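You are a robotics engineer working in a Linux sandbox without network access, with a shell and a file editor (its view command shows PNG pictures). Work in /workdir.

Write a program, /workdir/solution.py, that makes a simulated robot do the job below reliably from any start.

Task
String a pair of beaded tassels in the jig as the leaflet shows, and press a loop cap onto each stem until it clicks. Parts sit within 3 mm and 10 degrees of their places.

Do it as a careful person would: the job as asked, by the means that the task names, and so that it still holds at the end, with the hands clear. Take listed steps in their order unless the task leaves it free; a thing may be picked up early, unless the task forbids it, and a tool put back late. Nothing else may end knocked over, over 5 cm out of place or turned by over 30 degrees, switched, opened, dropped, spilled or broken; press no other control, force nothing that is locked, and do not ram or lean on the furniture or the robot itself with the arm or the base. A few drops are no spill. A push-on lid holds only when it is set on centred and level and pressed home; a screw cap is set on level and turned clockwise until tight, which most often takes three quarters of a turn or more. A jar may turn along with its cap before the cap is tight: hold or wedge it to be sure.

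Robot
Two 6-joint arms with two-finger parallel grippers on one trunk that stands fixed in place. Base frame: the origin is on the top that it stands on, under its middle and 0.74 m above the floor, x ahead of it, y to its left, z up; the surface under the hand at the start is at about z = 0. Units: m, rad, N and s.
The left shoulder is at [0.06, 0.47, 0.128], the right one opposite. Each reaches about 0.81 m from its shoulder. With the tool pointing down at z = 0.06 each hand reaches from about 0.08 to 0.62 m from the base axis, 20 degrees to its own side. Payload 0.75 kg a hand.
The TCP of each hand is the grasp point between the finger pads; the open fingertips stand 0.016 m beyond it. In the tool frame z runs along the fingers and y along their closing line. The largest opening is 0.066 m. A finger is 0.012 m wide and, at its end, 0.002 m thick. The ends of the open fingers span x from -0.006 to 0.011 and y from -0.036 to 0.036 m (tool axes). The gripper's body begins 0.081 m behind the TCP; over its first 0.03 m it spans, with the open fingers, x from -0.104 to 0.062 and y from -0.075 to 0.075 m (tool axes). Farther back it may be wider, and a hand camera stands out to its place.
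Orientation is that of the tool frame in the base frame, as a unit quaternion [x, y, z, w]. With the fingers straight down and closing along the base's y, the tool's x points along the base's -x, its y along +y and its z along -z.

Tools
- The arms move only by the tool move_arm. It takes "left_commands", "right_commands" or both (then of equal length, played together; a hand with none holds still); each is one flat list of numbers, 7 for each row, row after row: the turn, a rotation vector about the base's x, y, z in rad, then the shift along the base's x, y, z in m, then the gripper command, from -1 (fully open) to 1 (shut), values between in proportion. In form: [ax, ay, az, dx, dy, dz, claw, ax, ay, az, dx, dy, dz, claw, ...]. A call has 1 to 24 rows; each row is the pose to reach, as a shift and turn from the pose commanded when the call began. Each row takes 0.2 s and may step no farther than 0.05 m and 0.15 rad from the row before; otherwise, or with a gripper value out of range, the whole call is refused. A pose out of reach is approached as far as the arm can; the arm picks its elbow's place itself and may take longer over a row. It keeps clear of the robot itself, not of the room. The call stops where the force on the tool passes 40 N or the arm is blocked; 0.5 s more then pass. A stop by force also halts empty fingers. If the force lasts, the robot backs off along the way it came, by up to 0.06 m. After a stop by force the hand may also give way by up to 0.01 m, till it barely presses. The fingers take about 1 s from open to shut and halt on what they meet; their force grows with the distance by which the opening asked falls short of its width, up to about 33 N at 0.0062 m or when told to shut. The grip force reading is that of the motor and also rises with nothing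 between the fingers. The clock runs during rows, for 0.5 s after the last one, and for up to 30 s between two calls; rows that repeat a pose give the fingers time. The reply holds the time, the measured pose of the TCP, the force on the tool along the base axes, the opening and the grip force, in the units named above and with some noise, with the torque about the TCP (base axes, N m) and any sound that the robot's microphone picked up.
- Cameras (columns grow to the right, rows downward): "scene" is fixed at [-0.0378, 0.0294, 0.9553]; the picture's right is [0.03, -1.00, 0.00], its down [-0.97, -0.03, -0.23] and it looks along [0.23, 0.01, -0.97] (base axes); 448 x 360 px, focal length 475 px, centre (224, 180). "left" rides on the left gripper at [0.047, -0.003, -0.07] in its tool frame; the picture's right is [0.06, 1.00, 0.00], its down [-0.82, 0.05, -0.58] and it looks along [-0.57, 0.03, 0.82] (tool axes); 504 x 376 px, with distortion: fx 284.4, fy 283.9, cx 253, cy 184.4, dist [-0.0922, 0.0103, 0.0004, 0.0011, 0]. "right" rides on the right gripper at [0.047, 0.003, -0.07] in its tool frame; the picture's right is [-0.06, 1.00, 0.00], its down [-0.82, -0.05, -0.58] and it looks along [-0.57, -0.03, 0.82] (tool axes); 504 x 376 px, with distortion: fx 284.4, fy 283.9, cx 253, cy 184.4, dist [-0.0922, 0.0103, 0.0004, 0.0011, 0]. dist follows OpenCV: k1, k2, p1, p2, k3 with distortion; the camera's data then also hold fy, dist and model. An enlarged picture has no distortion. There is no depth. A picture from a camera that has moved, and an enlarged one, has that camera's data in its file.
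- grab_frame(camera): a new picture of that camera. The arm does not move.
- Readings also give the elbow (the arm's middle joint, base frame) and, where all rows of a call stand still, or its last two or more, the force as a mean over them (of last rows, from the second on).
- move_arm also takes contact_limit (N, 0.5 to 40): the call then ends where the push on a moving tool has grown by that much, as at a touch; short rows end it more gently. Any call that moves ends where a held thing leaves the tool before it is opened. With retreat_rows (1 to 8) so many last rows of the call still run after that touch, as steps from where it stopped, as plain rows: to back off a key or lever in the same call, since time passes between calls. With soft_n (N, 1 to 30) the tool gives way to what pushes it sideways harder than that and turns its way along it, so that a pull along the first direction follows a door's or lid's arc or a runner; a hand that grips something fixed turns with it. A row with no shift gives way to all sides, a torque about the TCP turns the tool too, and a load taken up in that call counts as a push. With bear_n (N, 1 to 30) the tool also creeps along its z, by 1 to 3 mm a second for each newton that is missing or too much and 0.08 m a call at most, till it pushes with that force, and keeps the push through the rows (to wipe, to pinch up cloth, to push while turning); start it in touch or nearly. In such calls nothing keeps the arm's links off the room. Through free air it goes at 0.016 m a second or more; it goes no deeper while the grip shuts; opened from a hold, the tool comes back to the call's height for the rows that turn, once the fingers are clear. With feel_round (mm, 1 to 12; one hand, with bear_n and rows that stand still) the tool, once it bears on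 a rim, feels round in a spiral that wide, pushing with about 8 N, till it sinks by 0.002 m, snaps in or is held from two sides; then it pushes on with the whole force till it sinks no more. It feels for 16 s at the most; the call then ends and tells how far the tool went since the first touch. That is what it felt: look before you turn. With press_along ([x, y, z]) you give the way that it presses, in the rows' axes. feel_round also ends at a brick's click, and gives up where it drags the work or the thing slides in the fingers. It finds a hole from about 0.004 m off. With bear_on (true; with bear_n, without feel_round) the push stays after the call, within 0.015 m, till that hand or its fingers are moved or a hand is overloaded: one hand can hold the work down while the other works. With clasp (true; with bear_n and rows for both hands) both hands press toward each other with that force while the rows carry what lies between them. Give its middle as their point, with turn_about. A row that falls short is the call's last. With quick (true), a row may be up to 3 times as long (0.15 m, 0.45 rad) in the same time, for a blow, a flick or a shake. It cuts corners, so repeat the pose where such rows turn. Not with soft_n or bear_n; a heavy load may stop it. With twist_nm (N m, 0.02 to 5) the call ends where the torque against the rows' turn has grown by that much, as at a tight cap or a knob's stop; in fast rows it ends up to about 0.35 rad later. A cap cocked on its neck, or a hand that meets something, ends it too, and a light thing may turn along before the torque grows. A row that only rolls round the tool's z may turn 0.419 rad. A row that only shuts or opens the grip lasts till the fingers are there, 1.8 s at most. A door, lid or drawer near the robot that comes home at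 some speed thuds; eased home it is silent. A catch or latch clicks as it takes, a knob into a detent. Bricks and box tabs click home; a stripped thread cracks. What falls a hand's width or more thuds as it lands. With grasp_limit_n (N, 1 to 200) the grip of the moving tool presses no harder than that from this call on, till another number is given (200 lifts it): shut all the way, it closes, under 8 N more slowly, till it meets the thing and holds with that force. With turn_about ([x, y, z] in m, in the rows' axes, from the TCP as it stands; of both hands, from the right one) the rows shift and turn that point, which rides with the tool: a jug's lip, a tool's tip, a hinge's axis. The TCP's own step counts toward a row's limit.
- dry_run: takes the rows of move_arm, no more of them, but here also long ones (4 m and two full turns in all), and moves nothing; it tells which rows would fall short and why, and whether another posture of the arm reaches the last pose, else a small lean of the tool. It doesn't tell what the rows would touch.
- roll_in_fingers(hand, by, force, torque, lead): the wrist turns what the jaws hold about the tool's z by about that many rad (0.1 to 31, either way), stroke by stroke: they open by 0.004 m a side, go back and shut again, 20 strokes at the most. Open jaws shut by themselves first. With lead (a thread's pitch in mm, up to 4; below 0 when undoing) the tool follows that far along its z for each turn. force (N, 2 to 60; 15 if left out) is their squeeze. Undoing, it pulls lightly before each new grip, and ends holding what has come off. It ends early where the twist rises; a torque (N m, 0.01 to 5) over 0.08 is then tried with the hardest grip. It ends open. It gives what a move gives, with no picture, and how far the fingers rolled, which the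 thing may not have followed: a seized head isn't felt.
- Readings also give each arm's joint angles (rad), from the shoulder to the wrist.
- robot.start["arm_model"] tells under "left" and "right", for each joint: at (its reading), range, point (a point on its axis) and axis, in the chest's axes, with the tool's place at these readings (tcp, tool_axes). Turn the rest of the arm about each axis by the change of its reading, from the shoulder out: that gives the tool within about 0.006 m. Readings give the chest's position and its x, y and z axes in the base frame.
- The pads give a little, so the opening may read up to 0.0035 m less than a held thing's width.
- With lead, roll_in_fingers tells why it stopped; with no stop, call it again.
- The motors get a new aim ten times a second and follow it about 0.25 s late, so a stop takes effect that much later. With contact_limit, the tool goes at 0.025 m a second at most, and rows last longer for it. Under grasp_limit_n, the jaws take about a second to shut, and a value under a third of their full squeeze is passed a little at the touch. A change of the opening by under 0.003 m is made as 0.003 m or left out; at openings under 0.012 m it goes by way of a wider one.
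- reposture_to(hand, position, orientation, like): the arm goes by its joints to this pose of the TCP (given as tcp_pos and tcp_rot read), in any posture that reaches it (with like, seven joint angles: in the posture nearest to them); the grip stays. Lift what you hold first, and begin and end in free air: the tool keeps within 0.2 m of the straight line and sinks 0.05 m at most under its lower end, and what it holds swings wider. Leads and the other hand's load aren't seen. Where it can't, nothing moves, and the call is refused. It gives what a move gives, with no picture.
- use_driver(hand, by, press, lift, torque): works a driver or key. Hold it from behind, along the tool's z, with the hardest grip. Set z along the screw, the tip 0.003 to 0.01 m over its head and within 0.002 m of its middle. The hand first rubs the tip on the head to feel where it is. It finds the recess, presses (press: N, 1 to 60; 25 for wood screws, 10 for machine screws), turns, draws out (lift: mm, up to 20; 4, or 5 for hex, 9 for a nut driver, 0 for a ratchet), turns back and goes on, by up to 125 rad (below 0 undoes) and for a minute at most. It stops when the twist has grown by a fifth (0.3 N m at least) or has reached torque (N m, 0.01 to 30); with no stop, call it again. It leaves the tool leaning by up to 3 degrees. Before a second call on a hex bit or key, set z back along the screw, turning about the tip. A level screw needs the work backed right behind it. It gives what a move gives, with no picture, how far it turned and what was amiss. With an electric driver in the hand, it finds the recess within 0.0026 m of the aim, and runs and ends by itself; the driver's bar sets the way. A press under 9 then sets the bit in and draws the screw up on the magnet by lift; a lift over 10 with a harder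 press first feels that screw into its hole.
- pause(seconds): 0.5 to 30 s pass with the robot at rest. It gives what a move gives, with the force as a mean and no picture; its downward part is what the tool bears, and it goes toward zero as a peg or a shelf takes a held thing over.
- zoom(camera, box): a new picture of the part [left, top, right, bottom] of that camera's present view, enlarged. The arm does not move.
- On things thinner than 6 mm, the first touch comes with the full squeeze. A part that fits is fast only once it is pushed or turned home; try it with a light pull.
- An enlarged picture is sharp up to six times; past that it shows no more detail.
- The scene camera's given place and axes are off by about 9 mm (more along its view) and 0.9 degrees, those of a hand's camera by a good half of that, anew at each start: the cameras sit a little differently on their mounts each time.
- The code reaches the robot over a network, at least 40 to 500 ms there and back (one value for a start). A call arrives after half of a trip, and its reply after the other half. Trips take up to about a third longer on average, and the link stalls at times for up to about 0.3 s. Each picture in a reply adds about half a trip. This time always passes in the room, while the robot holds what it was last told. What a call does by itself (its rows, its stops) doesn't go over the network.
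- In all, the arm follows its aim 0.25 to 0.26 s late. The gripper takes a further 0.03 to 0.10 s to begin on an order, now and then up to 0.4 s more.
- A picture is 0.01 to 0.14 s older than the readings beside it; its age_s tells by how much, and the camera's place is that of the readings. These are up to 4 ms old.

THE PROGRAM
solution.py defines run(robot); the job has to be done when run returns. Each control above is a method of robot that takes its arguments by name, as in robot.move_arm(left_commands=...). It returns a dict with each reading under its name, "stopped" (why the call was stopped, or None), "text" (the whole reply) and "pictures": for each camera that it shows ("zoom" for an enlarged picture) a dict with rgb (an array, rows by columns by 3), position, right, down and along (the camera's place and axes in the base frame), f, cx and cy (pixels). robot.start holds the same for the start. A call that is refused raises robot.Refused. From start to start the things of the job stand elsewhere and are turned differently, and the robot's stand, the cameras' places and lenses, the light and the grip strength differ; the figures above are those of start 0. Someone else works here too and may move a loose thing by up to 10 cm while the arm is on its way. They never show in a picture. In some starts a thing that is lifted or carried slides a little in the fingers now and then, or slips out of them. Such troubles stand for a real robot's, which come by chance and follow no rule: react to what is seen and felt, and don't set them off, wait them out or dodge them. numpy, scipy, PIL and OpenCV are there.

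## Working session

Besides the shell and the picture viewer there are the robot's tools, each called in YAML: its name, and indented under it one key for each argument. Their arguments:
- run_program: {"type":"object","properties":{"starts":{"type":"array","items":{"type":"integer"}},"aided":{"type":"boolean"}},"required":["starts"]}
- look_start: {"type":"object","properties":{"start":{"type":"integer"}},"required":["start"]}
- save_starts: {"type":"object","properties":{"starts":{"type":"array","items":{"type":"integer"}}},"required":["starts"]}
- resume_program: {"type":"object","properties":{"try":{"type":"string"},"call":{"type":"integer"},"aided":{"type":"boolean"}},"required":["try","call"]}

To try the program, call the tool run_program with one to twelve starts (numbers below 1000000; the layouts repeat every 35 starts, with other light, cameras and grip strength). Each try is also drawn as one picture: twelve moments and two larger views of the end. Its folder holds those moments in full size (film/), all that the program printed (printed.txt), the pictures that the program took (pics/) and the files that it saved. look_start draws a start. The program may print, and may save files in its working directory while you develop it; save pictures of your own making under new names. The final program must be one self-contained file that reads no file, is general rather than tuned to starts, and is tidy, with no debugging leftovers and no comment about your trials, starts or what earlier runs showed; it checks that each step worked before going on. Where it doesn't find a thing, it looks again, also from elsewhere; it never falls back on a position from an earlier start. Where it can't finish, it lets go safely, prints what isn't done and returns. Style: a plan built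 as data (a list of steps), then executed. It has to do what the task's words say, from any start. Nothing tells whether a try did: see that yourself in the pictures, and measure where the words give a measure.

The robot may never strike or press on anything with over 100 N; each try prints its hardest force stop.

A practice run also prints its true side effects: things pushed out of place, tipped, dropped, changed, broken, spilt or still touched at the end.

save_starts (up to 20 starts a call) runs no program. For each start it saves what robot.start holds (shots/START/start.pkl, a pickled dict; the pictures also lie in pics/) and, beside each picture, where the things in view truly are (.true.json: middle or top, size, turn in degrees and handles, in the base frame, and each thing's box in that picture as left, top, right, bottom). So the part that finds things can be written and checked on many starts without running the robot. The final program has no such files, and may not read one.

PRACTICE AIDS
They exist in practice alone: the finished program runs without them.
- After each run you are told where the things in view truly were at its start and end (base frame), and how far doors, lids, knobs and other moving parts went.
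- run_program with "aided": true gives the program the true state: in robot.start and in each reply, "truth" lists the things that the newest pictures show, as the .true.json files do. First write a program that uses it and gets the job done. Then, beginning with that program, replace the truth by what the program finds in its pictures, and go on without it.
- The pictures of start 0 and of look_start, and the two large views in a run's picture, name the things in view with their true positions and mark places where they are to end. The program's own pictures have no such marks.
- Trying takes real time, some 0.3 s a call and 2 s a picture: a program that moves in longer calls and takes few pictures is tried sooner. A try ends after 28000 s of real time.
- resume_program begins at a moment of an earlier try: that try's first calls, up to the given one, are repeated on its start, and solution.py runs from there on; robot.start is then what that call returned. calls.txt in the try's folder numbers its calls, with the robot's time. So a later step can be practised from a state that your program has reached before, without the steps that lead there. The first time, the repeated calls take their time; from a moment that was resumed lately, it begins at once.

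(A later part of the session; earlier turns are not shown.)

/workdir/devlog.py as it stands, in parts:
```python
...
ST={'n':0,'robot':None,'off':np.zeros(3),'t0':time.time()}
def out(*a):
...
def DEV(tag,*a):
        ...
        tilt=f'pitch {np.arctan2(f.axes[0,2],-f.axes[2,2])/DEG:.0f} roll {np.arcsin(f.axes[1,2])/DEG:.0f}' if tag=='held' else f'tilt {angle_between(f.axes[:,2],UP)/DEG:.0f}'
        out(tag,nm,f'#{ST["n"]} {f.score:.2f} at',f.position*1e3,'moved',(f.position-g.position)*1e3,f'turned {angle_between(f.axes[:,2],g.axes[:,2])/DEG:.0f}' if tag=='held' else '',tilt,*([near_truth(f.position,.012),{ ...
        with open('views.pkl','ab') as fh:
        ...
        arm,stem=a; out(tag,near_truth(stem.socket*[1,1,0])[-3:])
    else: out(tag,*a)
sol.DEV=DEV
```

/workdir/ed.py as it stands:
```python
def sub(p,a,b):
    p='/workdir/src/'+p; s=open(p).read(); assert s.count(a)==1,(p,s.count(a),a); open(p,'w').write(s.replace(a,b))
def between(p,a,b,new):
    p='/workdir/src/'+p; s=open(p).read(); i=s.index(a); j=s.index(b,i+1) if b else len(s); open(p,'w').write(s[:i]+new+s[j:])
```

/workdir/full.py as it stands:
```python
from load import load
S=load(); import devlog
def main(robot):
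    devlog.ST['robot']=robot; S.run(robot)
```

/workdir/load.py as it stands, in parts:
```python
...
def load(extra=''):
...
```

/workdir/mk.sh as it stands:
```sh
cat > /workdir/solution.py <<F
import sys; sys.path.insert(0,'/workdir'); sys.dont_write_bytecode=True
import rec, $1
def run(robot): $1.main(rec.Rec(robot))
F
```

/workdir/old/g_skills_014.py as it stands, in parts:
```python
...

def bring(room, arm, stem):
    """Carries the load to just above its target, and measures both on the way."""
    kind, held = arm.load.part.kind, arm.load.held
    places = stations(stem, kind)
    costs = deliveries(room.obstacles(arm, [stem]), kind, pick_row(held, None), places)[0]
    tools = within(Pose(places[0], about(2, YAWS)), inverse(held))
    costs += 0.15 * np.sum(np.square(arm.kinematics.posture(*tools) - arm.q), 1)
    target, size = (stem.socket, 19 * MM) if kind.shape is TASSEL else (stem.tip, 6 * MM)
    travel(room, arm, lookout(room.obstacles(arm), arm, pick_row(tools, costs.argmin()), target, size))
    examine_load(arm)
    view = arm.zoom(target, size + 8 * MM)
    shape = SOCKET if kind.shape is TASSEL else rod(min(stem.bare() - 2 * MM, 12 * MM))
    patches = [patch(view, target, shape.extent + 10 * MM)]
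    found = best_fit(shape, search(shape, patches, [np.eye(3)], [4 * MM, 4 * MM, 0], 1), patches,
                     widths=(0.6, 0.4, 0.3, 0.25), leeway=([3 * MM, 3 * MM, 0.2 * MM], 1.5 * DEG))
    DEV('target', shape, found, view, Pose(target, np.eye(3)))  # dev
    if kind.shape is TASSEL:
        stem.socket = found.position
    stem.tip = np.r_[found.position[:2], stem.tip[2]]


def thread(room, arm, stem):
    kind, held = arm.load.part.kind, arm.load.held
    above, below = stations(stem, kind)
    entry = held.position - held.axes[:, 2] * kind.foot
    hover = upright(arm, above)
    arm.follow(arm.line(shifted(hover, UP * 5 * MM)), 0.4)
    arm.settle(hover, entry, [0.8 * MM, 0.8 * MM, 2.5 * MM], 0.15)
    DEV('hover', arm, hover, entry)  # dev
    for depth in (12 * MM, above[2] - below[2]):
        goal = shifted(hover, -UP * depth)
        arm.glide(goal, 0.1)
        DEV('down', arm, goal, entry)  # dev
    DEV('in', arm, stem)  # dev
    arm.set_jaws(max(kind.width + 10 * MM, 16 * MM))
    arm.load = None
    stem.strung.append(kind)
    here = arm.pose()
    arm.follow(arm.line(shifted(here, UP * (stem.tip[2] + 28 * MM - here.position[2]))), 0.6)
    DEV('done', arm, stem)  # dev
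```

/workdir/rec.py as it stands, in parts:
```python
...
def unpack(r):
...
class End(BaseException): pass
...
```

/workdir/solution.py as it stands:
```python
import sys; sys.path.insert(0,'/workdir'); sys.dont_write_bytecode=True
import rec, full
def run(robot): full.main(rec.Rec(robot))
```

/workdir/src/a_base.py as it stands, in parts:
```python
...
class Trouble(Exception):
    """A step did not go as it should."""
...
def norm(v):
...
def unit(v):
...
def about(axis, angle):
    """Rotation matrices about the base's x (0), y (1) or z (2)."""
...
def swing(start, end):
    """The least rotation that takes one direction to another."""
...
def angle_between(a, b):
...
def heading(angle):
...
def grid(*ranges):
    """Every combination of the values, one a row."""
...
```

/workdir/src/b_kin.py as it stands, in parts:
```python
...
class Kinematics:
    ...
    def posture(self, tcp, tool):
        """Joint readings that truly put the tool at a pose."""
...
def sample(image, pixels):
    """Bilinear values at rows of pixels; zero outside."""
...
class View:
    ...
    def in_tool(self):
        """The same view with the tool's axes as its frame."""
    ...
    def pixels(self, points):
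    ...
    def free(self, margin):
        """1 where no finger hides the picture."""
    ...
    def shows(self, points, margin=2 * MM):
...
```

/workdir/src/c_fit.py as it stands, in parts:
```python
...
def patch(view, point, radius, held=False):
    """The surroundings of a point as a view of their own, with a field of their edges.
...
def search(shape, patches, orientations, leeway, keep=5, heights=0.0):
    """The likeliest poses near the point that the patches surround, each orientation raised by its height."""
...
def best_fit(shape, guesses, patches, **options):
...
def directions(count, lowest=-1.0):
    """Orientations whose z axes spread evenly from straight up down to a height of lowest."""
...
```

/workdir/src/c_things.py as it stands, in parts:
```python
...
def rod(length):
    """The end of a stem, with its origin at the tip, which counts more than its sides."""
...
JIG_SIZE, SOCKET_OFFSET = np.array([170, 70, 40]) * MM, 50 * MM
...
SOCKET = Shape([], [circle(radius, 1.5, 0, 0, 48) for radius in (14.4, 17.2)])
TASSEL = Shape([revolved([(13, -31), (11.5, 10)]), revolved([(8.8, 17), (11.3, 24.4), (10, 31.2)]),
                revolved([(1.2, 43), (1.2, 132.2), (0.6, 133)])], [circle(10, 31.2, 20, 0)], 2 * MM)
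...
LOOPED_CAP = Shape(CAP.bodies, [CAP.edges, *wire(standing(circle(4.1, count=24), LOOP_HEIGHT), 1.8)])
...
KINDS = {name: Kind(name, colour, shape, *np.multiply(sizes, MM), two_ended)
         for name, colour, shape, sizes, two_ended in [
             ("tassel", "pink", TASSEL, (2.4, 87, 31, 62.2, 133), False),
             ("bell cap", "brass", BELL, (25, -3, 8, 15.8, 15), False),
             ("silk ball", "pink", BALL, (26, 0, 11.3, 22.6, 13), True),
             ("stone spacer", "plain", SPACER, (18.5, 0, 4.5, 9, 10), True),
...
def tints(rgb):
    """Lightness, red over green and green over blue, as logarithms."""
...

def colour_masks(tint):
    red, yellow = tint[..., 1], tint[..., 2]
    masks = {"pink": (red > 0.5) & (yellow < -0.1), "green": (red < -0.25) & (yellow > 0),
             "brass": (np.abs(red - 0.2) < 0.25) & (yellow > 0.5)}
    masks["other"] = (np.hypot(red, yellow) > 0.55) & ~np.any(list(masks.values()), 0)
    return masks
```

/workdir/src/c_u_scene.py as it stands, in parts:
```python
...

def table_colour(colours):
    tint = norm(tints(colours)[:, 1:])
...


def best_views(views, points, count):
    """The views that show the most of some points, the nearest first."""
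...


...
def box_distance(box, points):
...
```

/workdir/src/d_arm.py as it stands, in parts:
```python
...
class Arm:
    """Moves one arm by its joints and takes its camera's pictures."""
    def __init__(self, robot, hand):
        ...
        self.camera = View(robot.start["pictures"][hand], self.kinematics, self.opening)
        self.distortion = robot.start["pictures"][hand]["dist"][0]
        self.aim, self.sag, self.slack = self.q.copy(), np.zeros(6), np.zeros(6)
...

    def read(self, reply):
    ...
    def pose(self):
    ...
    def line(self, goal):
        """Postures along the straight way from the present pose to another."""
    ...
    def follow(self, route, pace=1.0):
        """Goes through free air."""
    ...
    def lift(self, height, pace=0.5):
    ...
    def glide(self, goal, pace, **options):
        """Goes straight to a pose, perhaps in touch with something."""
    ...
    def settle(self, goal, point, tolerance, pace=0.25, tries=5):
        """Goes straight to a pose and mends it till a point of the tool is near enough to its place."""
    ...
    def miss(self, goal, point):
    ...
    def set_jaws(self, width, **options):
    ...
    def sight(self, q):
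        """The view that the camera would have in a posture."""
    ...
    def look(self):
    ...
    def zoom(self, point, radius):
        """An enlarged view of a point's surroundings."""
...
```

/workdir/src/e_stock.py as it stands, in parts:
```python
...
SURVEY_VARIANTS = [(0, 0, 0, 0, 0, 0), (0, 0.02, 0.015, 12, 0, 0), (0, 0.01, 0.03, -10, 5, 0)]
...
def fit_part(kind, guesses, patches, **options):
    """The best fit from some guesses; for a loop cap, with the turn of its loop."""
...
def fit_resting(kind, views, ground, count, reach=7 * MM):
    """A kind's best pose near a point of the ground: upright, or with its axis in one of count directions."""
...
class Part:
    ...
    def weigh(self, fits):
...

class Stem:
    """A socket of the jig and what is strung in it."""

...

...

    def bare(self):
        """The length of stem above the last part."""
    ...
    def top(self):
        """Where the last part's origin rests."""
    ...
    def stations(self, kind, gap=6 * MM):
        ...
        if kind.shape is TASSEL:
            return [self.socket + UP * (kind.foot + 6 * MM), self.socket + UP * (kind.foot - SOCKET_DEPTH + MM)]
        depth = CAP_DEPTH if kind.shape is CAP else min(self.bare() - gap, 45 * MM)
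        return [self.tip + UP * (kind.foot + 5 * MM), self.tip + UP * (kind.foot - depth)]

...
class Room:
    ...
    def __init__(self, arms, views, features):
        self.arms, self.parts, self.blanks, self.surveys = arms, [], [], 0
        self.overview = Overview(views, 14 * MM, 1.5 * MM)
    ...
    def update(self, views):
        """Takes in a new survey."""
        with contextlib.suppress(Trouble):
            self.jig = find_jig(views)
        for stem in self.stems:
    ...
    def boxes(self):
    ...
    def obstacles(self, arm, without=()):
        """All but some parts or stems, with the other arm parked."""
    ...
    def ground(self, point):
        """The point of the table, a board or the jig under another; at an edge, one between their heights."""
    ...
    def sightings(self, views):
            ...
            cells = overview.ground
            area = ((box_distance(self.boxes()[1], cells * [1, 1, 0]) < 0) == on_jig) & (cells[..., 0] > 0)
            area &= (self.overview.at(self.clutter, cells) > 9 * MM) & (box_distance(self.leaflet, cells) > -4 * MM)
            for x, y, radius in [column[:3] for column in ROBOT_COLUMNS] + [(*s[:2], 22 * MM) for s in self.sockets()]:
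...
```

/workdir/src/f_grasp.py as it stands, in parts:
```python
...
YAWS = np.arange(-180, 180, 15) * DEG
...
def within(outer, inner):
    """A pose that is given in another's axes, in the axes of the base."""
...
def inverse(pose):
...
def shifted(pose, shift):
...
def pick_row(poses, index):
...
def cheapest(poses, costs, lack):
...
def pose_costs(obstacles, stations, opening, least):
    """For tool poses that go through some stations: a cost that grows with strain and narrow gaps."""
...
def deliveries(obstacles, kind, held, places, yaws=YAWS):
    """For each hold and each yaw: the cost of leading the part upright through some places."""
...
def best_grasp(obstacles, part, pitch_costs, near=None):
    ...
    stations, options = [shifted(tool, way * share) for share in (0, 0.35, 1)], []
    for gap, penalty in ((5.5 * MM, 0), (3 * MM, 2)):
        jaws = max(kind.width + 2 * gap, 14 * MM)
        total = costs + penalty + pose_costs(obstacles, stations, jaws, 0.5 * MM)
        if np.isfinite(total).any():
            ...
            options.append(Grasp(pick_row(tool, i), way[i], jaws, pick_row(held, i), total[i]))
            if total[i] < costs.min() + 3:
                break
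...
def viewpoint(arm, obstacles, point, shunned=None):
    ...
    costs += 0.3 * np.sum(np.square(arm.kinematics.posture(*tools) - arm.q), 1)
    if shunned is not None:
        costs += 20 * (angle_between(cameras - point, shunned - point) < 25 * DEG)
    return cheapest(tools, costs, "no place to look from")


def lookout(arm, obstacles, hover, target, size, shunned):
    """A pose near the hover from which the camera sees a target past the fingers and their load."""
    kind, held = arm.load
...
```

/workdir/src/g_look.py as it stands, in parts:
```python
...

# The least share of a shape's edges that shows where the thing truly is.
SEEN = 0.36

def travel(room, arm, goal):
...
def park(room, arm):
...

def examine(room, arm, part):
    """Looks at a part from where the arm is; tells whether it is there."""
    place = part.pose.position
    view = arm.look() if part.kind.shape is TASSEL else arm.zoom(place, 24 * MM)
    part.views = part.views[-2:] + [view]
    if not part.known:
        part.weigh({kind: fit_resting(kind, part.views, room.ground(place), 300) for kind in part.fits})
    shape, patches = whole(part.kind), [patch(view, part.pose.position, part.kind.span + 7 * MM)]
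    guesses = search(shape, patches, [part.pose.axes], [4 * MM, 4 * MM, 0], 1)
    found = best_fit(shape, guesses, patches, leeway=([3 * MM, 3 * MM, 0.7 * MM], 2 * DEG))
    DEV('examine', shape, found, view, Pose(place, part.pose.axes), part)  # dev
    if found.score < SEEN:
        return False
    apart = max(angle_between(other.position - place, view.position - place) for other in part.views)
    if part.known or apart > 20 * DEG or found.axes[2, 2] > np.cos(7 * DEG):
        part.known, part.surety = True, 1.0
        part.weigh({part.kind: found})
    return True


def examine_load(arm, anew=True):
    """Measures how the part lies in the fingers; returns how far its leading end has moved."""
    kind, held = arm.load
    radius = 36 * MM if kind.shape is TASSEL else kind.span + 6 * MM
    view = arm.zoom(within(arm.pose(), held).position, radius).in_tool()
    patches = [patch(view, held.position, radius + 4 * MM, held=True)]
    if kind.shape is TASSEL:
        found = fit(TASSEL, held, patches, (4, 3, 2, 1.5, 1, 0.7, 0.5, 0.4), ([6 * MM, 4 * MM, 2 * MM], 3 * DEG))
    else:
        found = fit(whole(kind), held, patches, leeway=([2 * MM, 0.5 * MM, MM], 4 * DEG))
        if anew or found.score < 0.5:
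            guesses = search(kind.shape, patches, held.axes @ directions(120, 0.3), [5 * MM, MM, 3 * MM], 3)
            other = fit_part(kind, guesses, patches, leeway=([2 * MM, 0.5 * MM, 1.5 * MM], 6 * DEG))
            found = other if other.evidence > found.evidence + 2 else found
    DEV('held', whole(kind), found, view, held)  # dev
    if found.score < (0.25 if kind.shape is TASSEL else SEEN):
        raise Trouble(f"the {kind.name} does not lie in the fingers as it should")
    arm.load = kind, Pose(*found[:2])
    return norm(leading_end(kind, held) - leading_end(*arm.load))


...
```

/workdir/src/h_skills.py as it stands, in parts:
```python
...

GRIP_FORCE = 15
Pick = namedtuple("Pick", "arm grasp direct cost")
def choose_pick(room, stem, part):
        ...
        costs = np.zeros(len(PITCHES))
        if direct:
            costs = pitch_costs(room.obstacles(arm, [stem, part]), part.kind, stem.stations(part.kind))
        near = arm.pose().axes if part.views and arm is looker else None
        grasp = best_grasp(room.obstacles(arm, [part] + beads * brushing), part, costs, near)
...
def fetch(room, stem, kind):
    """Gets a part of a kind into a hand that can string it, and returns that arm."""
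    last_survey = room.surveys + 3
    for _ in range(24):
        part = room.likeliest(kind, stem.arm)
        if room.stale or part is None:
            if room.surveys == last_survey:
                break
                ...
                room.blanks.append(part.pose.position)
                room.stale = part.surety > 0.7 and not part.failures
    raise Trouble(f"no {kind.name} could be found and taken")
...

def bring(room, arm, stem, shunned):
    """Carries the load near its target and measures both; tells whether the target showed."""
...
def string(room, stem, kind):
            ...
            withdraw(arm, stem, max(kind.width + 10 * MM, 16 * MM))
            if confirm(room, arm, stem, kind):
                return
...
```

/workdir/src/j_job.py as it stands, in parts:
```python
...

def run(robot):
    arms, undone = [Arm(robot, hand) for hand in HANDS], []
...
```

View /workdir/tmp/m.png

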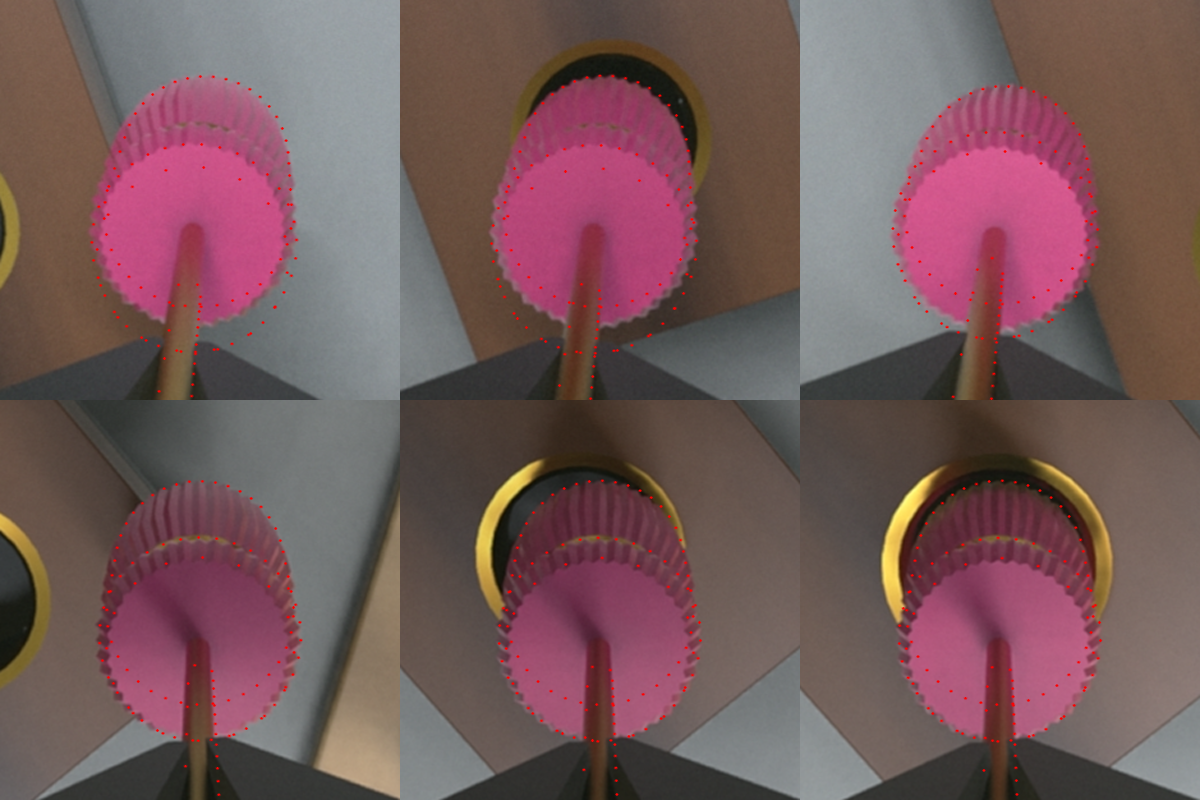

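```bash
cd /workdir && df -h . | tail -1 && head -5 runs/015*/calls.txt && sed -n 40,43p runs/015*/calls.txt | cut -c1-100 && cat > tmp/e.py <<'E'
from ed import *
# colour
between('c_things.py','def colour_masks',None,'''def colour_masks(tint):
    red, yellow = tint[..., 1], tint[..., 2]
    masks = {"pink": (red > 0.5) & (yellow < -0.1), "green": (red < -0.25) & (yellow > 0),
             "brass": (np.abs(red - 0.2) < 0.25) & (yellow > 0.5)}
    masks["other"] = (np.hypot(red, yellow) > 0.55) & ~np.any(list(masks.values()), 0)
    return masks


def table_colour(colours):
    tint = norm(tints(colours)[:, 1:])
    return np.median(colours[tint <= np.percentile(tint, 40)], axis=0) + 1


def colour_at(view, grey, centre, radius):
    """The name of the colour that prevails round a point, given how the camera sees grey."""
    spots = centre + radius * grid(*[np.linspace(-0.5, 0.5, 12)] * 2) @ view.axes.T[:2]
    masks = colour_masks(tints(sample(view.rgb, view.pixels(spots[None]))[0] * (120 / grey)))
    shares = {"plain": 0.3, **{colour: mask.mean() for colour, mask in masks.items()}}
    return max(shares, key=shares.get)
''')
between('c_u_scene.py','def table_colour','def best_views','')
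sub('d_arm.py','''        self.distortion =''','''        self.grey = table_colour(self.camera.rgb[self.camera.free(3 * MM) > 0][::37].astype(float))
        self.distortion =''')
# stock
sub('e_stock.py','''        return [self.tip + UP * (kind.foot + 5 * MM), self.tip''','''        return [self.tip + UP * (kind.foot + HOVER), self.tip''')
sub('e_stock.py','''[self.socket + UP * (kind.foot + 6 * MM), self''','''[self.socket + UP * (kind.foot + HOVER + 2 * MM), self''')
sub('e_stock.py','''class Stem:
''','''HOVER = 3 * MM


class Stem:
''')
sub('e_stock.py','''            area = ((box_distance(self.boxes()[1], cells * [1, 1, 0]) < 0) == on_jig) & (cells[..., 0] > 0)
''','''            area = (box_distance(self.boxes()[1], cells * [1, 1, 0]) < 0) == on_jig
            area &= (cells[..., 0] > 0) & (np.abs(cells[..., 1]) < 0.52)
''')
sub('e_stock.py','self.arms, self.parts, self.blanks, self.surveys = arms, [], [], 0','self.arms, self.parts, self.blanks, self.surveys, self.fruitless = arms, [], [], 0, 0')
sub('e_stock.py','''        with contextlib.suppress(Trouble):
            self.jig''','''        self.fruitless += 1
        with contextlib.suppress(Trouble):
            self.jig''')
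# grasp
sub('f_grasp.py','''    for gap, penalty in ((5.5 * MM, 0), (3 * MM, 2)):''','''    for gap, least, penalty in ((5.5 * MM, 0.5 * MM, 0), (3 * MM, 0.5 * MM, 2), (2.5 * MM, -MM, 8)):''')
sub('f_grasp.py','pose_costs(obstacles, stations, jaws, 0.5 * MM)','pose_costs(obstacles, stations, jaws, least)')
sub('f_grasp.py','''            if total[i] < costs.min() + 3:''','''            if total[i] < costs.min() + 3 + 3 * penalty:''')
sub('f_grasp.py','''def lookout(arm, obstacles, hover, target, size, shunned):
    """A pose near the hover from which the camera sees a target past the fingers and their load."""''','''def lookout(arm, obstacles, hover, target, size, earlier):
    """A pose near the hover from which the camera sees a target past the load, unlike some earlier sights."""''')
sub('f_grasp.py','''    if shunned is not None:
        costs += 20 * (angle_between(sights, target - shunned) < 15 * DEG)
''','''    for sight in earlier:
        costs += 30 * np.exp(-angle_between(sights, sight) / (15 * DEG))
''')
# look
between('g_look.py','def examine(room',None,'''def examine(room, arm, part):
    """Looks at a part from where the arm is; tells whether it is there."""
    place = part.pose.position
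    view = arm.look() if part.kind.shape is TASSEL else arm.zoom(place, 24 * MM)
    part.views = part.views[-2:] + [view]
    if not part.known:
        part.weigh({kind: fit_resting(kind, part.views, room.ground(place), 300) for kind in part.fits})
    shape, patches = whole(part.kind), [patch(view, part.pose.position, part.kind.span + 7 * MM)]
    guesses = search(shape, patches, [part.pose.axes], [4 * MM, 4 * MM, 0], 1)
    found = best_fit(shape, guesses, patches, leeway=([3 * MM, 3 * MM, 0.7 * MM], 2 * DEG))
    DEV('examine', shape, found, view, Pose(place, part.pose.axes), part, colour_at(view, arm.grey, found.position, shape.radius))  # dev
    if found.score < SEEN or colour_at(view, arm.grey, found.position, shape.radius) != part.kind.colour:
        return False
    stands = angle_between(found.axes[:, 2], UP) < 7 * DEG
    if stands:
        found = found._replace(axes=swing(found.axes[:, 2], UP) @ found.axes)
    apart = max(angle_between(other.position - place, view.position - place) for other in part.views)
    if part.known or stands or apart > 20 * DEG:
        part.known, part.surety = True, 1.0
        part.weigh({part.kind: found})
    return True


def is_holding(arm):
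    return arm.load is not None and arm.opening > max(arm.load[0].width / 3, 0.6 * MM)


def leading_end(kind, pose):
    return pose.position - pose.axes[:, 2] * kind.foot


def examine_load(arm):
    """Measures how the part lies in the fingers; tells whether it lies as it was thought to."""
    kind, held = arm.load
    if not is_holding(arm):
        raise Trouble(f"the {kind.name} has left the fingers")
    radius = 36 * MM if kind.shape is TASSEL else kind.span + 6 * MM
    view = arm.zoom(within(arm.pose(), held).position, radius).in_tool()
    patches = [patch(view, held.position, radius + 4 * MM, held=True)]
    options = {"leeway": ([2 * MM, 0.5 * MM, MM], 4 * DEG), "pivot": kind.hold}
    if kind.shape is TASSEL:
        options["leeway"] = [1.5 * MM, 0.3 * MM, MM], [0.7 * DEG, 3 * DEG, DEG]
        guesses = [Pose(held.position + X * shift + (held.axes - axes)[:, 2] * kind.hold, axes)
                   for shift in (-2 * MM, 2 * MM) for axes in about(1, np.arange(-14, 15, 2) * DEG) @ held.axes]
    else:
        guesses = search(kind.shape, patches, held.axes @ directions(120, 0.3), [5 * MM, MM, 3 * MM], 3)
    found, other = fit(whole(kind), held, patches, **options), fit_part(kind, guesses, patches, **options)
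    if other.evidence > found.evidence + 2 + min(angle_between(other.axes[:, 2], held.axes[:, 2]) / (5 * DEG), 3):
        found = other
    DEV('held', whole(kind), found, view, held)  # dev
    if found.score < (0.25 if kind.shape is TASSEL else SEEN):
        raise Trouble(f"the {kind.name} does not lie in the fingers as it should")
    arm.load = kind, Pose(*found[:2])
    shifts = norm([found.position - held.position, leading_end(kind, found) - leading_end(kind, held)])
    return shifts.max() < 2.5 * MM and angle_between(found.axes[:, 2], held.axes[:, 2]) < 14 * DEG


def find_upright(arm, shape, place, reach, colour=None, least=SEEN):
    """Looks for an upright shape near a place whose height is known; gives the fit or None."""
    view = arm.zoom(place, min(shape.extent, shape.radius + 6 * MM) + reach + 4 * MM)
    patches = [patch(view, place, shape.extent + reach + 5 * MM)]
    guesses = [search(shape, patches, [about(2, turned)], [reach, reach, 0], 1)[0]
               for turned in (np.arange(0, 180, 15) * DEG if shape is LOOPED_CAP else [0.0])]
    found = best_fit(shape, guesses, patches, widths=(0.6, 0.4, 0.3, 0.25, 0.25),
                     leeway=([3 * MM, 3 * MM, 0.3 * MM], np.multiply([1.5, 1.5, 10], DEG)))
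    DEV('target', shape, found, view, Pose(place, np.eye(3)), None, colour_at(view, arm.grey, found.position, shape.radius))  # dev
    if found.score > least and colour in (None, colour_at(view, arm.grey, found.position, shape.radius)):
        return found
    return None


def locate(room, arm, hover, shape, place):
    """Carries the load round a target till two sights of it cross; gives that point."""
    sights, lines = [], []
    for _ in range(5):
        travel(room, arm, lookout(arm, room.obstacles(arm), hover, place, shape.radius + 4 * MM, sights))
        found, camera = find_upright(arm, shape, place, 7 * MM), arm.sight(arm.q).position
        sights.append(place - camera)
        if found:
            ray = unit(found.position - camera)
            lines.append(np.c_[np.eye(3), found.position] - np.outer(ray, np.r_[ray, ray @ found.position]))
            for other in lines[:-1]:
                rows = np.vstack([other, lines[-1], 0.2 * np.r_[UP, place[2]]])
                point, misfit = np.linalg.lstsq(rows[:, :3], rows[:, 3], rcond=None)[:2]
                DEV('crossing', point * 1e3, np.sqrt(misfit) * 1e3)  # dev
                if misfit[0] < MM ** 2:
                    return point
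    room.stale = True
    raise Trouble("the stem or its socket is not to be seen")


def find_topmost(room, arm, stem, least=SEEN):
    """Looks, from several sides if need be, for a stem's last part in its place; gives the fit or None."""
    kind, shunned = stem.strung[-1], None
    shape, place, colour = whole(kind), stem.top(), kind.colour
    if kind.shape is TASSEL:
        shape, place, colour, least = rod(12 * MM), stem.tip, None, SEEN
    for attempt in range(3):
        if attempt or not arm.sight(arm.q).shows(place + shape.radius * heading(np.arange(6))).all():
            travel(room, arm, viewpoint(arm, room.obstacles(arm), place, shunned))
        found = find_upright(arm, shape, place, 5 * MM, colour, least)
        if found:
            return found
        shunned = arm.sight(arm.q).position
    return None
''')
# skills
sub('h_skills.py','GRIP_FORCE = 15','GRIP_FORCE = 28')
sub('h_skills.py','''    last_survey = room.surveys + 3
''','')
sub('h_skills.py','if room.surveys == last_survey:','if room.fruitless >= len(SURVEY_VARIANTS):')
sub('h_skills.py','''                if direct:
                    return arm''','''                if direct:
                    room.fruitless = 0
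                    return arm''')
sub('h_skills.py','part.surety > 0.7 and not part.failures','part.surety > 0.7 and part.failures < 3')
between('h_skills.py','def bring(',None,'''def bring(room, arm, stem):
    """Carries the load near its target, and measures both."""
    examine_load(arm)
    kind, held = arm.load
    places = load_stations(arm, stem)
    tools = within(Pose(places[0], about(2, YAWS)), inverse(held))
    costs = deliveries(room.obstacles(arm, [stem]), kind, pick_row(held, None), places)[0]
    costs += 0.15 * np.sum(np.square(arm.kinematics.posture(*tools) - arm.q), 1)
    hover = cheapest(tools, costs, f"no way to string the {kind.name} as it is held")
    if kind.shape is TASSEL:
        stem.place(np.r_[locate(room, arm, hover, SOCKET, stem.socket)[:2], JIG_SIZE[2]])
    else:
        stem.tip = locate(room, arm, hover, rod(min(stem.bare() - 2 * MM, 12 * MM)), stem.tip)


def thread(arm, stem):
    """Lowers the load over the stem, or into the socket; if it meets a rim instead, lifts it again and says no."""
    arm.follow(arm.line(upright(arm, load_stations(arm, stem)[0] + UP * 7 * MM)), 0.4)
    examine_load(arm)
    above, below = load_stations(arm, stem)
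    hover, end = upright(arm, above), leading_end(*arm.load)
    arm.settle(hover, end, [0.7 * MM, 0.7 * MM, 1.8 * MM], 0.15, 6)
    DEV('hover', arm, hover, end)  # dev
    first = HOVER + 9 * MM
    depths = np.unique(np.clip([0, 24 * MM, np.inf], first, max(above[2] - below[2], first)))
    for depth in depths:
        goal = shifted(hover, -UP * depth)
        stopped = arm.glide(goal, 0.1)["stopped"]
        DEV('down', arm, goal, end)  # dev
        if not is_holding(arm):
            raise Trouble(f"the {arm.load[0].name} has left the fingers")
        blocked = stopped or arm.miss(goal, end)[2] > (5.3 if depth == first else 8) * MM
        if blocked or depth in depths[[0, -1]] and not examine_load(arm):
            arm.follow(arm.line(shifted(hover, UP * 14 * MM)), 0.3)
            return False
    return True


def withdraw(arm, stem, opening):
    """Opens the fingers and lifts them clear of a stem."""
    arm.load = None
    arm.set_jaws(opening)
    arm.lift(max(stem.tip[2] + 30 * MM - arm.pose().position[2], 30 * MM), 0.6)


def string(room, stem, kind):
    """Puts a tassel into its socket or a part onto its stem, and sees it in its place."""
    arm = fetch(room, stem, kind)
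    for _ in range(4):
        bring(room, arm, stem)
        if thread(arm, stem):
            withdraw(arm, stem, max(kind.width + 10 * MM, 16 * MM))
            if not confirm(room, arm, stem, kind, GLIMPSED):
                raise Trouble(f"the {kind.name} does not show in its place")
            return
    raise Trouble(f"the {kind.name} does not go on")


def confirm(room, arm, stem, kind, least):
    """Counts a part as strung unless it is not to be seen in its place."""
    stem.strung.append(kind)
    found = None
    try:
        found = find_topmost(room, arm, stem, least)
        DEV('done', arm, stem)  # dev
    finally:
        if found is None:
            stem.strung.pop()
            room.stale = True
    return found is not None
''')
sub('g_look.py','''# The least share of a shape's edges that shows where the thing truly is.
SEEN = 0.36''','''# The least share of a shape's edges that shows a thing: one that is sought, and one that was just put there.
SEEN, GLIMPSED = 0.36, 0.22''')
sub('j_job.py','confirm(room, arm, stem, kind)','confirm(room, arm, stem, kind, SEEN)')
between('j_job.py','def run(robot)',None,'''def execute(room, plan):
    """Does the steps in their order, leaving a stem alone once one of its steps has failed; gives those not done."""
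    undone = []
    for step in plan:
        DEV('STEP', room, step)  # dev
        if any(failed.stem == step.stem for failed in undone) or not carry_out(room, step):
            undone.append(step)
    for arm in room.arms:
        with contextlib.suppress(Trouble):
            park(room, arm)
    return undone


def run(robot):
    try:
        room = get_bearings([Arm(robot, hand) for hand in HANDS])
    except Trouble as trouble:
        print(f"Nothing is done: {trouble}.")
        return
    undone = execute(room, PLAN)
    for step in undone:
        print(f"Not done on the {HANDS[step.stem]} stem: {step.words}.")
    if not undone:
        print("Both tassels are strung and both caps have clicked.")
''')
s=open('devlog.py').read()
s=s.replace("""if sh is LOOPED_CAP and tag=='target' else '')""","""if sh is LOOPED_CAP and tag=='target' else '',*a[5:])""")
s=s.replace("""    else: out(tag,*a)
""","""    elif tag=='STEP':
        room,step=a; i=next(i for i,x in enumerate(PLAN) if x is step); out(tag,i,step.words,step.stem); dump(room,f'state{i}.pkl')
    else: out(tag,*a)
    ST['troubles']=ST.get('troubles',0)+(tag=='TROUBLE')
    if ST['troubles']>ST.get('allowed',4) or time.time()-ST['t0']>ST.get('limit',2400): out('GUARD'); raise Guard()
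class Guard(Exception): pass
def named(): return {'robot':ST['robot'],**KINDS}
def dump(room,f):
    N={id(v):k for k,v in named().items()}
    class P(pickle.Pickler):
        def persistent_id(s,o): return N.get(id(o))
    room.overview.layers=None; P(open(f,'wb')).dump((room,ST['off'],ST['robot'].n))
def restore(f):
    class U(pickle.Unpickler):
        def persistent_load(s,k): return named()[k]
    room,ST['off'],n=U(open(f,'rb')).load(); ST['robot'].n=n; ST['robot'].last=ST['robot'].start; return room
""")
open('devlog.py','w').write(s)
open('full.py','w').write('''from load import load
S=load(); import devlog,time
def main(robot):
    devlog.ST.update(robot=robot,n=0,t0=time.time(),troubles=0); devlog.ST.pop('f',None)
    try: S.run(robot)
    except devlog.Guard: print('GUARD')
''')
open('res.py','w').write('''from load import load
S=load(); import devlog,glob
def main(robot):
    run,i,j=open('/workdir/tmp/resume.txt').read().split(); devlog.ST['robot']=robot
    room=devlog.restore(glob.glob(f'/workdir/runs/{run}*')[0]+f'/state{i}.pkl')
    try: print(S.execute(room,S.PLAN[int(i):int(j)]))
    except devlog.Guard: print('GUARD')
''')
E
PYTHONPATH=. python3 tmp/e.py && python3 -c "
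from load import load; load()" && python3 -m pyflakes --version; cat src/*.py | grep -v '# dev$' > tmp/all.py; python3 -m pyflakes tmp/all.py
```

```text
/dev/vda        252G  2.7G   79G   4% /
1 1.9 s move_arm
2 5.0 s move_arm
3 5.4 s grab_frame
4 5.7 s grab_frame
5 8.3 s move_arm
40 45.9 s move_arm
41 78.9 s move_arm
42 79.1 s grab_frame
43 83.0 s move_arm
python3.13: No module named pyflakes
python3.13: No module named pyflakes
```

```bash
cd /workdir && cat > t_rep.py <<'E'
import sys,os,glob; sys.path.insert(0,'/workdir')
import rec,full
run=glob.glob(f'/workdir/runs/{sys.argv[1]}*')[0]; os.makedirs('/workdir/tmp/rep',exist_ok=True); os.chdir('/workdir/tmp/rep')
for f in glob.glob('*'): os.remove(f)
class Loose(rec.Replay):
    def __getattr__(s,name):
        def call(**kw):
            s.i+=1
            while s.i<len(s.L) and s.L[s.i][0]!=name: s.i+=1
            if s.i>=min(len(s.L),int(sys.argv[2])): raise rec.End()
            r=s.L[s.i][2]; s.n=s.i; s.clock=r.get('clock',s.clock); s.last=r; return rec.unpack(r)
        return call
try: full.main(Loose(run))
except rec.End: print('end')
E
time python3 t_rep.py 015 90; cut -c1-200 tmp/rep/dev.txt
```

```text
Trouble on the left stem: the tassel does not lie in the fingers as it should.
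[40 46s 4r] cal [np.int64(1809), np.int64(1482)]
[40 46s 60r] stock jig [239.2  20.4  40. ] yaw 56 off [ 4.2 -0.6  0. ] silk (329,268)1.0 silk (202,-177)1.0 tasse(313,311)1.0 tasse(314,-233)1.0 bell (234,-268)1.0 bell (257,311)1.0 spare(258,199)1.0 
[40 46s 60r] STEP 0 set the tassel in place 0
[40 46s 61r] pick tassel [313.1 311.2  37.1] known False left direct True cost 0.2
[42 79s 63r] examine tassel #1 0.56 at [312.5 310.4  37.5] moved [-0.6 -0.8  0.4]  tilt 0 [('pink', 1, 0, 52, 0)] {'tasse': 39, 'silk ': 20} 1  pink
[42 79s 64r] pick tassel [312.5 310.4  37.5] known True left direct True cost 0.3
[47 90s 64r] grasp miss [ 4.3  3.9 26.1] cost 0.3 jaws 14 tilt 5 pitch 5 spot [-3.6  0.  94.7]
[48 92s 64r] shut opening 1.5 force 17.4 
[52 95s 64r] held tassel #2 0.00 at [-198.4  132.1  120.5] moved [0. 0. 0.] turned 0 pitch 5 roll 1 
[52 95s 64r] TROUBLE the tassel does not lie in the fingers as it should
[83 135s 66r] put down tassel [350.2 278.  -14.3]
[83 135s 67r] pick tassel [350.2 278.  -14.3] known False left direct True cost 0.2Traceback (most recent call last):
  File "/workdir/t_rep.py", line 13, in <module>
    try: full.main(Loose(run))
         ~~~~~~~~~^^^^^^^^^^^^
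  File "/workdir/full.py", line 5, in main
    try: S.run(robot)
         ~~~~~^^^^^^^
  File "/workdir/src/j_job.py", line 89, in run
    undone = execute(room, PLAN)
  File "/workdir/src/j_job.py", line 75, in execute
    if any(failed.stem == step.stem for failed in undone) or not carry_out(room, step):
                                                                 ~~~~~~~~~^^^^^^^^^^^^
  File "/workdir/src/j_job.py", line 57, in carry_out
    step.action(room, stem, step.kind)
    ~~~~~~~~~~~^^^^^^^^^^^^^^^^^^^^^^^
  File "/workdir/src/h_skills.py", line 169, in string
    arm = fetch(room, stem, kind)
  File "/workdir/src/h_skills.py", line 102, in fetch
    if not examine(room, arm, part):
           ~~~~~~~^^^^^^^^^^^^^^^^^
  File "/workdir/src/g_look.py", line 40, in examine
    view = arm.look() if part.kind.shape is TASSEL else arm.zoom(place, 24 * MM)
           ~~~~~~~~^^
  File "/workdir/src/d_arm.py", line 114, in look
    return View(self.robot.grab_frame(camera=self.hand)["pictures"][self.hand], self.kinematics, self.opening)
                ~~~~~~~~~~~~~~~~~~~~~~~~~~~~~~~~~~~~~~~~~~~~~~~~~~~^^^^^^^^^^^
KeyError: 'left'

real	1m7.835s
user	1m8.421s
sys	0m2.610s
```

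```bash
cd /workdir && sh mk.sh full
```

```text
(no output)
```

run_program:
  starts: [0]
  aided: true

```text
start 0: the program ran to its end; ended at 1596 s after 776 calls; force stops 0; side effects: none; picture: runs/016_start0/film.png
truly, at the start (base frame, m): tassel jig middle [0.235, -0.016, 0.021], turned -4.0 degrees; pink tassel middle [0.309, 0.311, 0.09], turned 90.0 degrees; brass bell cap middle [0.163, 0.329, 0.013], turned 24.0 degrees; pink silk ball middle [0.125, 0.253, 0.012], turned -116.0 degrees; stone spacer middle [0.209, 0.268, 0.013], turned -146.0 degrees; green drum bead middle [0.17, 0.157, 0.011], turned 159.0 degrees; stone spacer middle [0.343, 0.215, 0.008], turned -29.0 degrees; pearl bead middle [0.253, 0.255, 0.015], turned 90.0 degrees; pink tassel middle [0.309, -0.231, 0.09], turned 90.0 degrees; brass bell cap middle [0.253, -0.231, 0.016], turned 90.0 degrees; pink silk ball middle [0.231, -0.189, 0.02], turned 3.0 degrees; stone spacer middle [0.175, -0.163, 0.013], turned -82.0 degrees; green drum bead middle [0.313, -0.151, 0.019], turned 27.0 degrees; stone spacer middle [0.161, -0.247, 0.005], turned 127.0 degrees; pearl bead middle [0.197, -0.231, 0.015], turned 90.0 degrees; brass loop cap middle [0.131, 0.203, 0.007], turned 16.0 degrees
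truly, at the end (base frame, m): tassel jig middle [0.235, -0.016, 0.021], turned -4.0 degrees; pink tassel middle [0.186, -0.013, 0.096], turned 75.0 degrees; brass bell cap middle [0.185, -0.013, 0.084], turned 87.0 degrees; pink silk ball middle [0.185, -0.012, 0.103], turned -125.0 degrees; stone spacer middle [0.186, -0.013, 0.119], turned -175.0 degrees; green drum bead middle [0.186, -0.012, 0.135], turned 158.0 degrees; stone spacer middle [0.185, -0.013, 0.15], turned -74.0 degrees; pearl bead middle [0.186, -0.013, 0.162], turned 70.0 degrees; pink tassel middle [0.285, -0.02, 0.096], turned 87.0 degrees; brass bell cap middle [0.285, -0.019, 0.084], turned 52.0 degrees; pink silk ball middle [0.285, -0.019, 0.103], turned -41.0 degrees; stone spacer middle [0.285, -0.019, 0.119], turned -94.0 degrees; green drum bead middle [0.285, -0.019, 0.135], turned 57.0 degrees; stone spacer middle [0.284, -0.02, 0.15], turned 128.0 degrees; pearl bead middle [0.285, -0.02, 0.162], turned 92.0 degrees; brass loop cap middle [0.131, 0.203, 0.007], turned 16.0 degrees
Trouble on the right stem: no loop cap could be found and taken.
Trouble on the right stem: no loop cap could be found and taken.
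Trouble on the right stem: no loop cap could be found and taken.
Trouble on the right stem: no loop cap could be found and taken.
Trouble on the right stem: no loop cap could be found and taken.
GUARD
```

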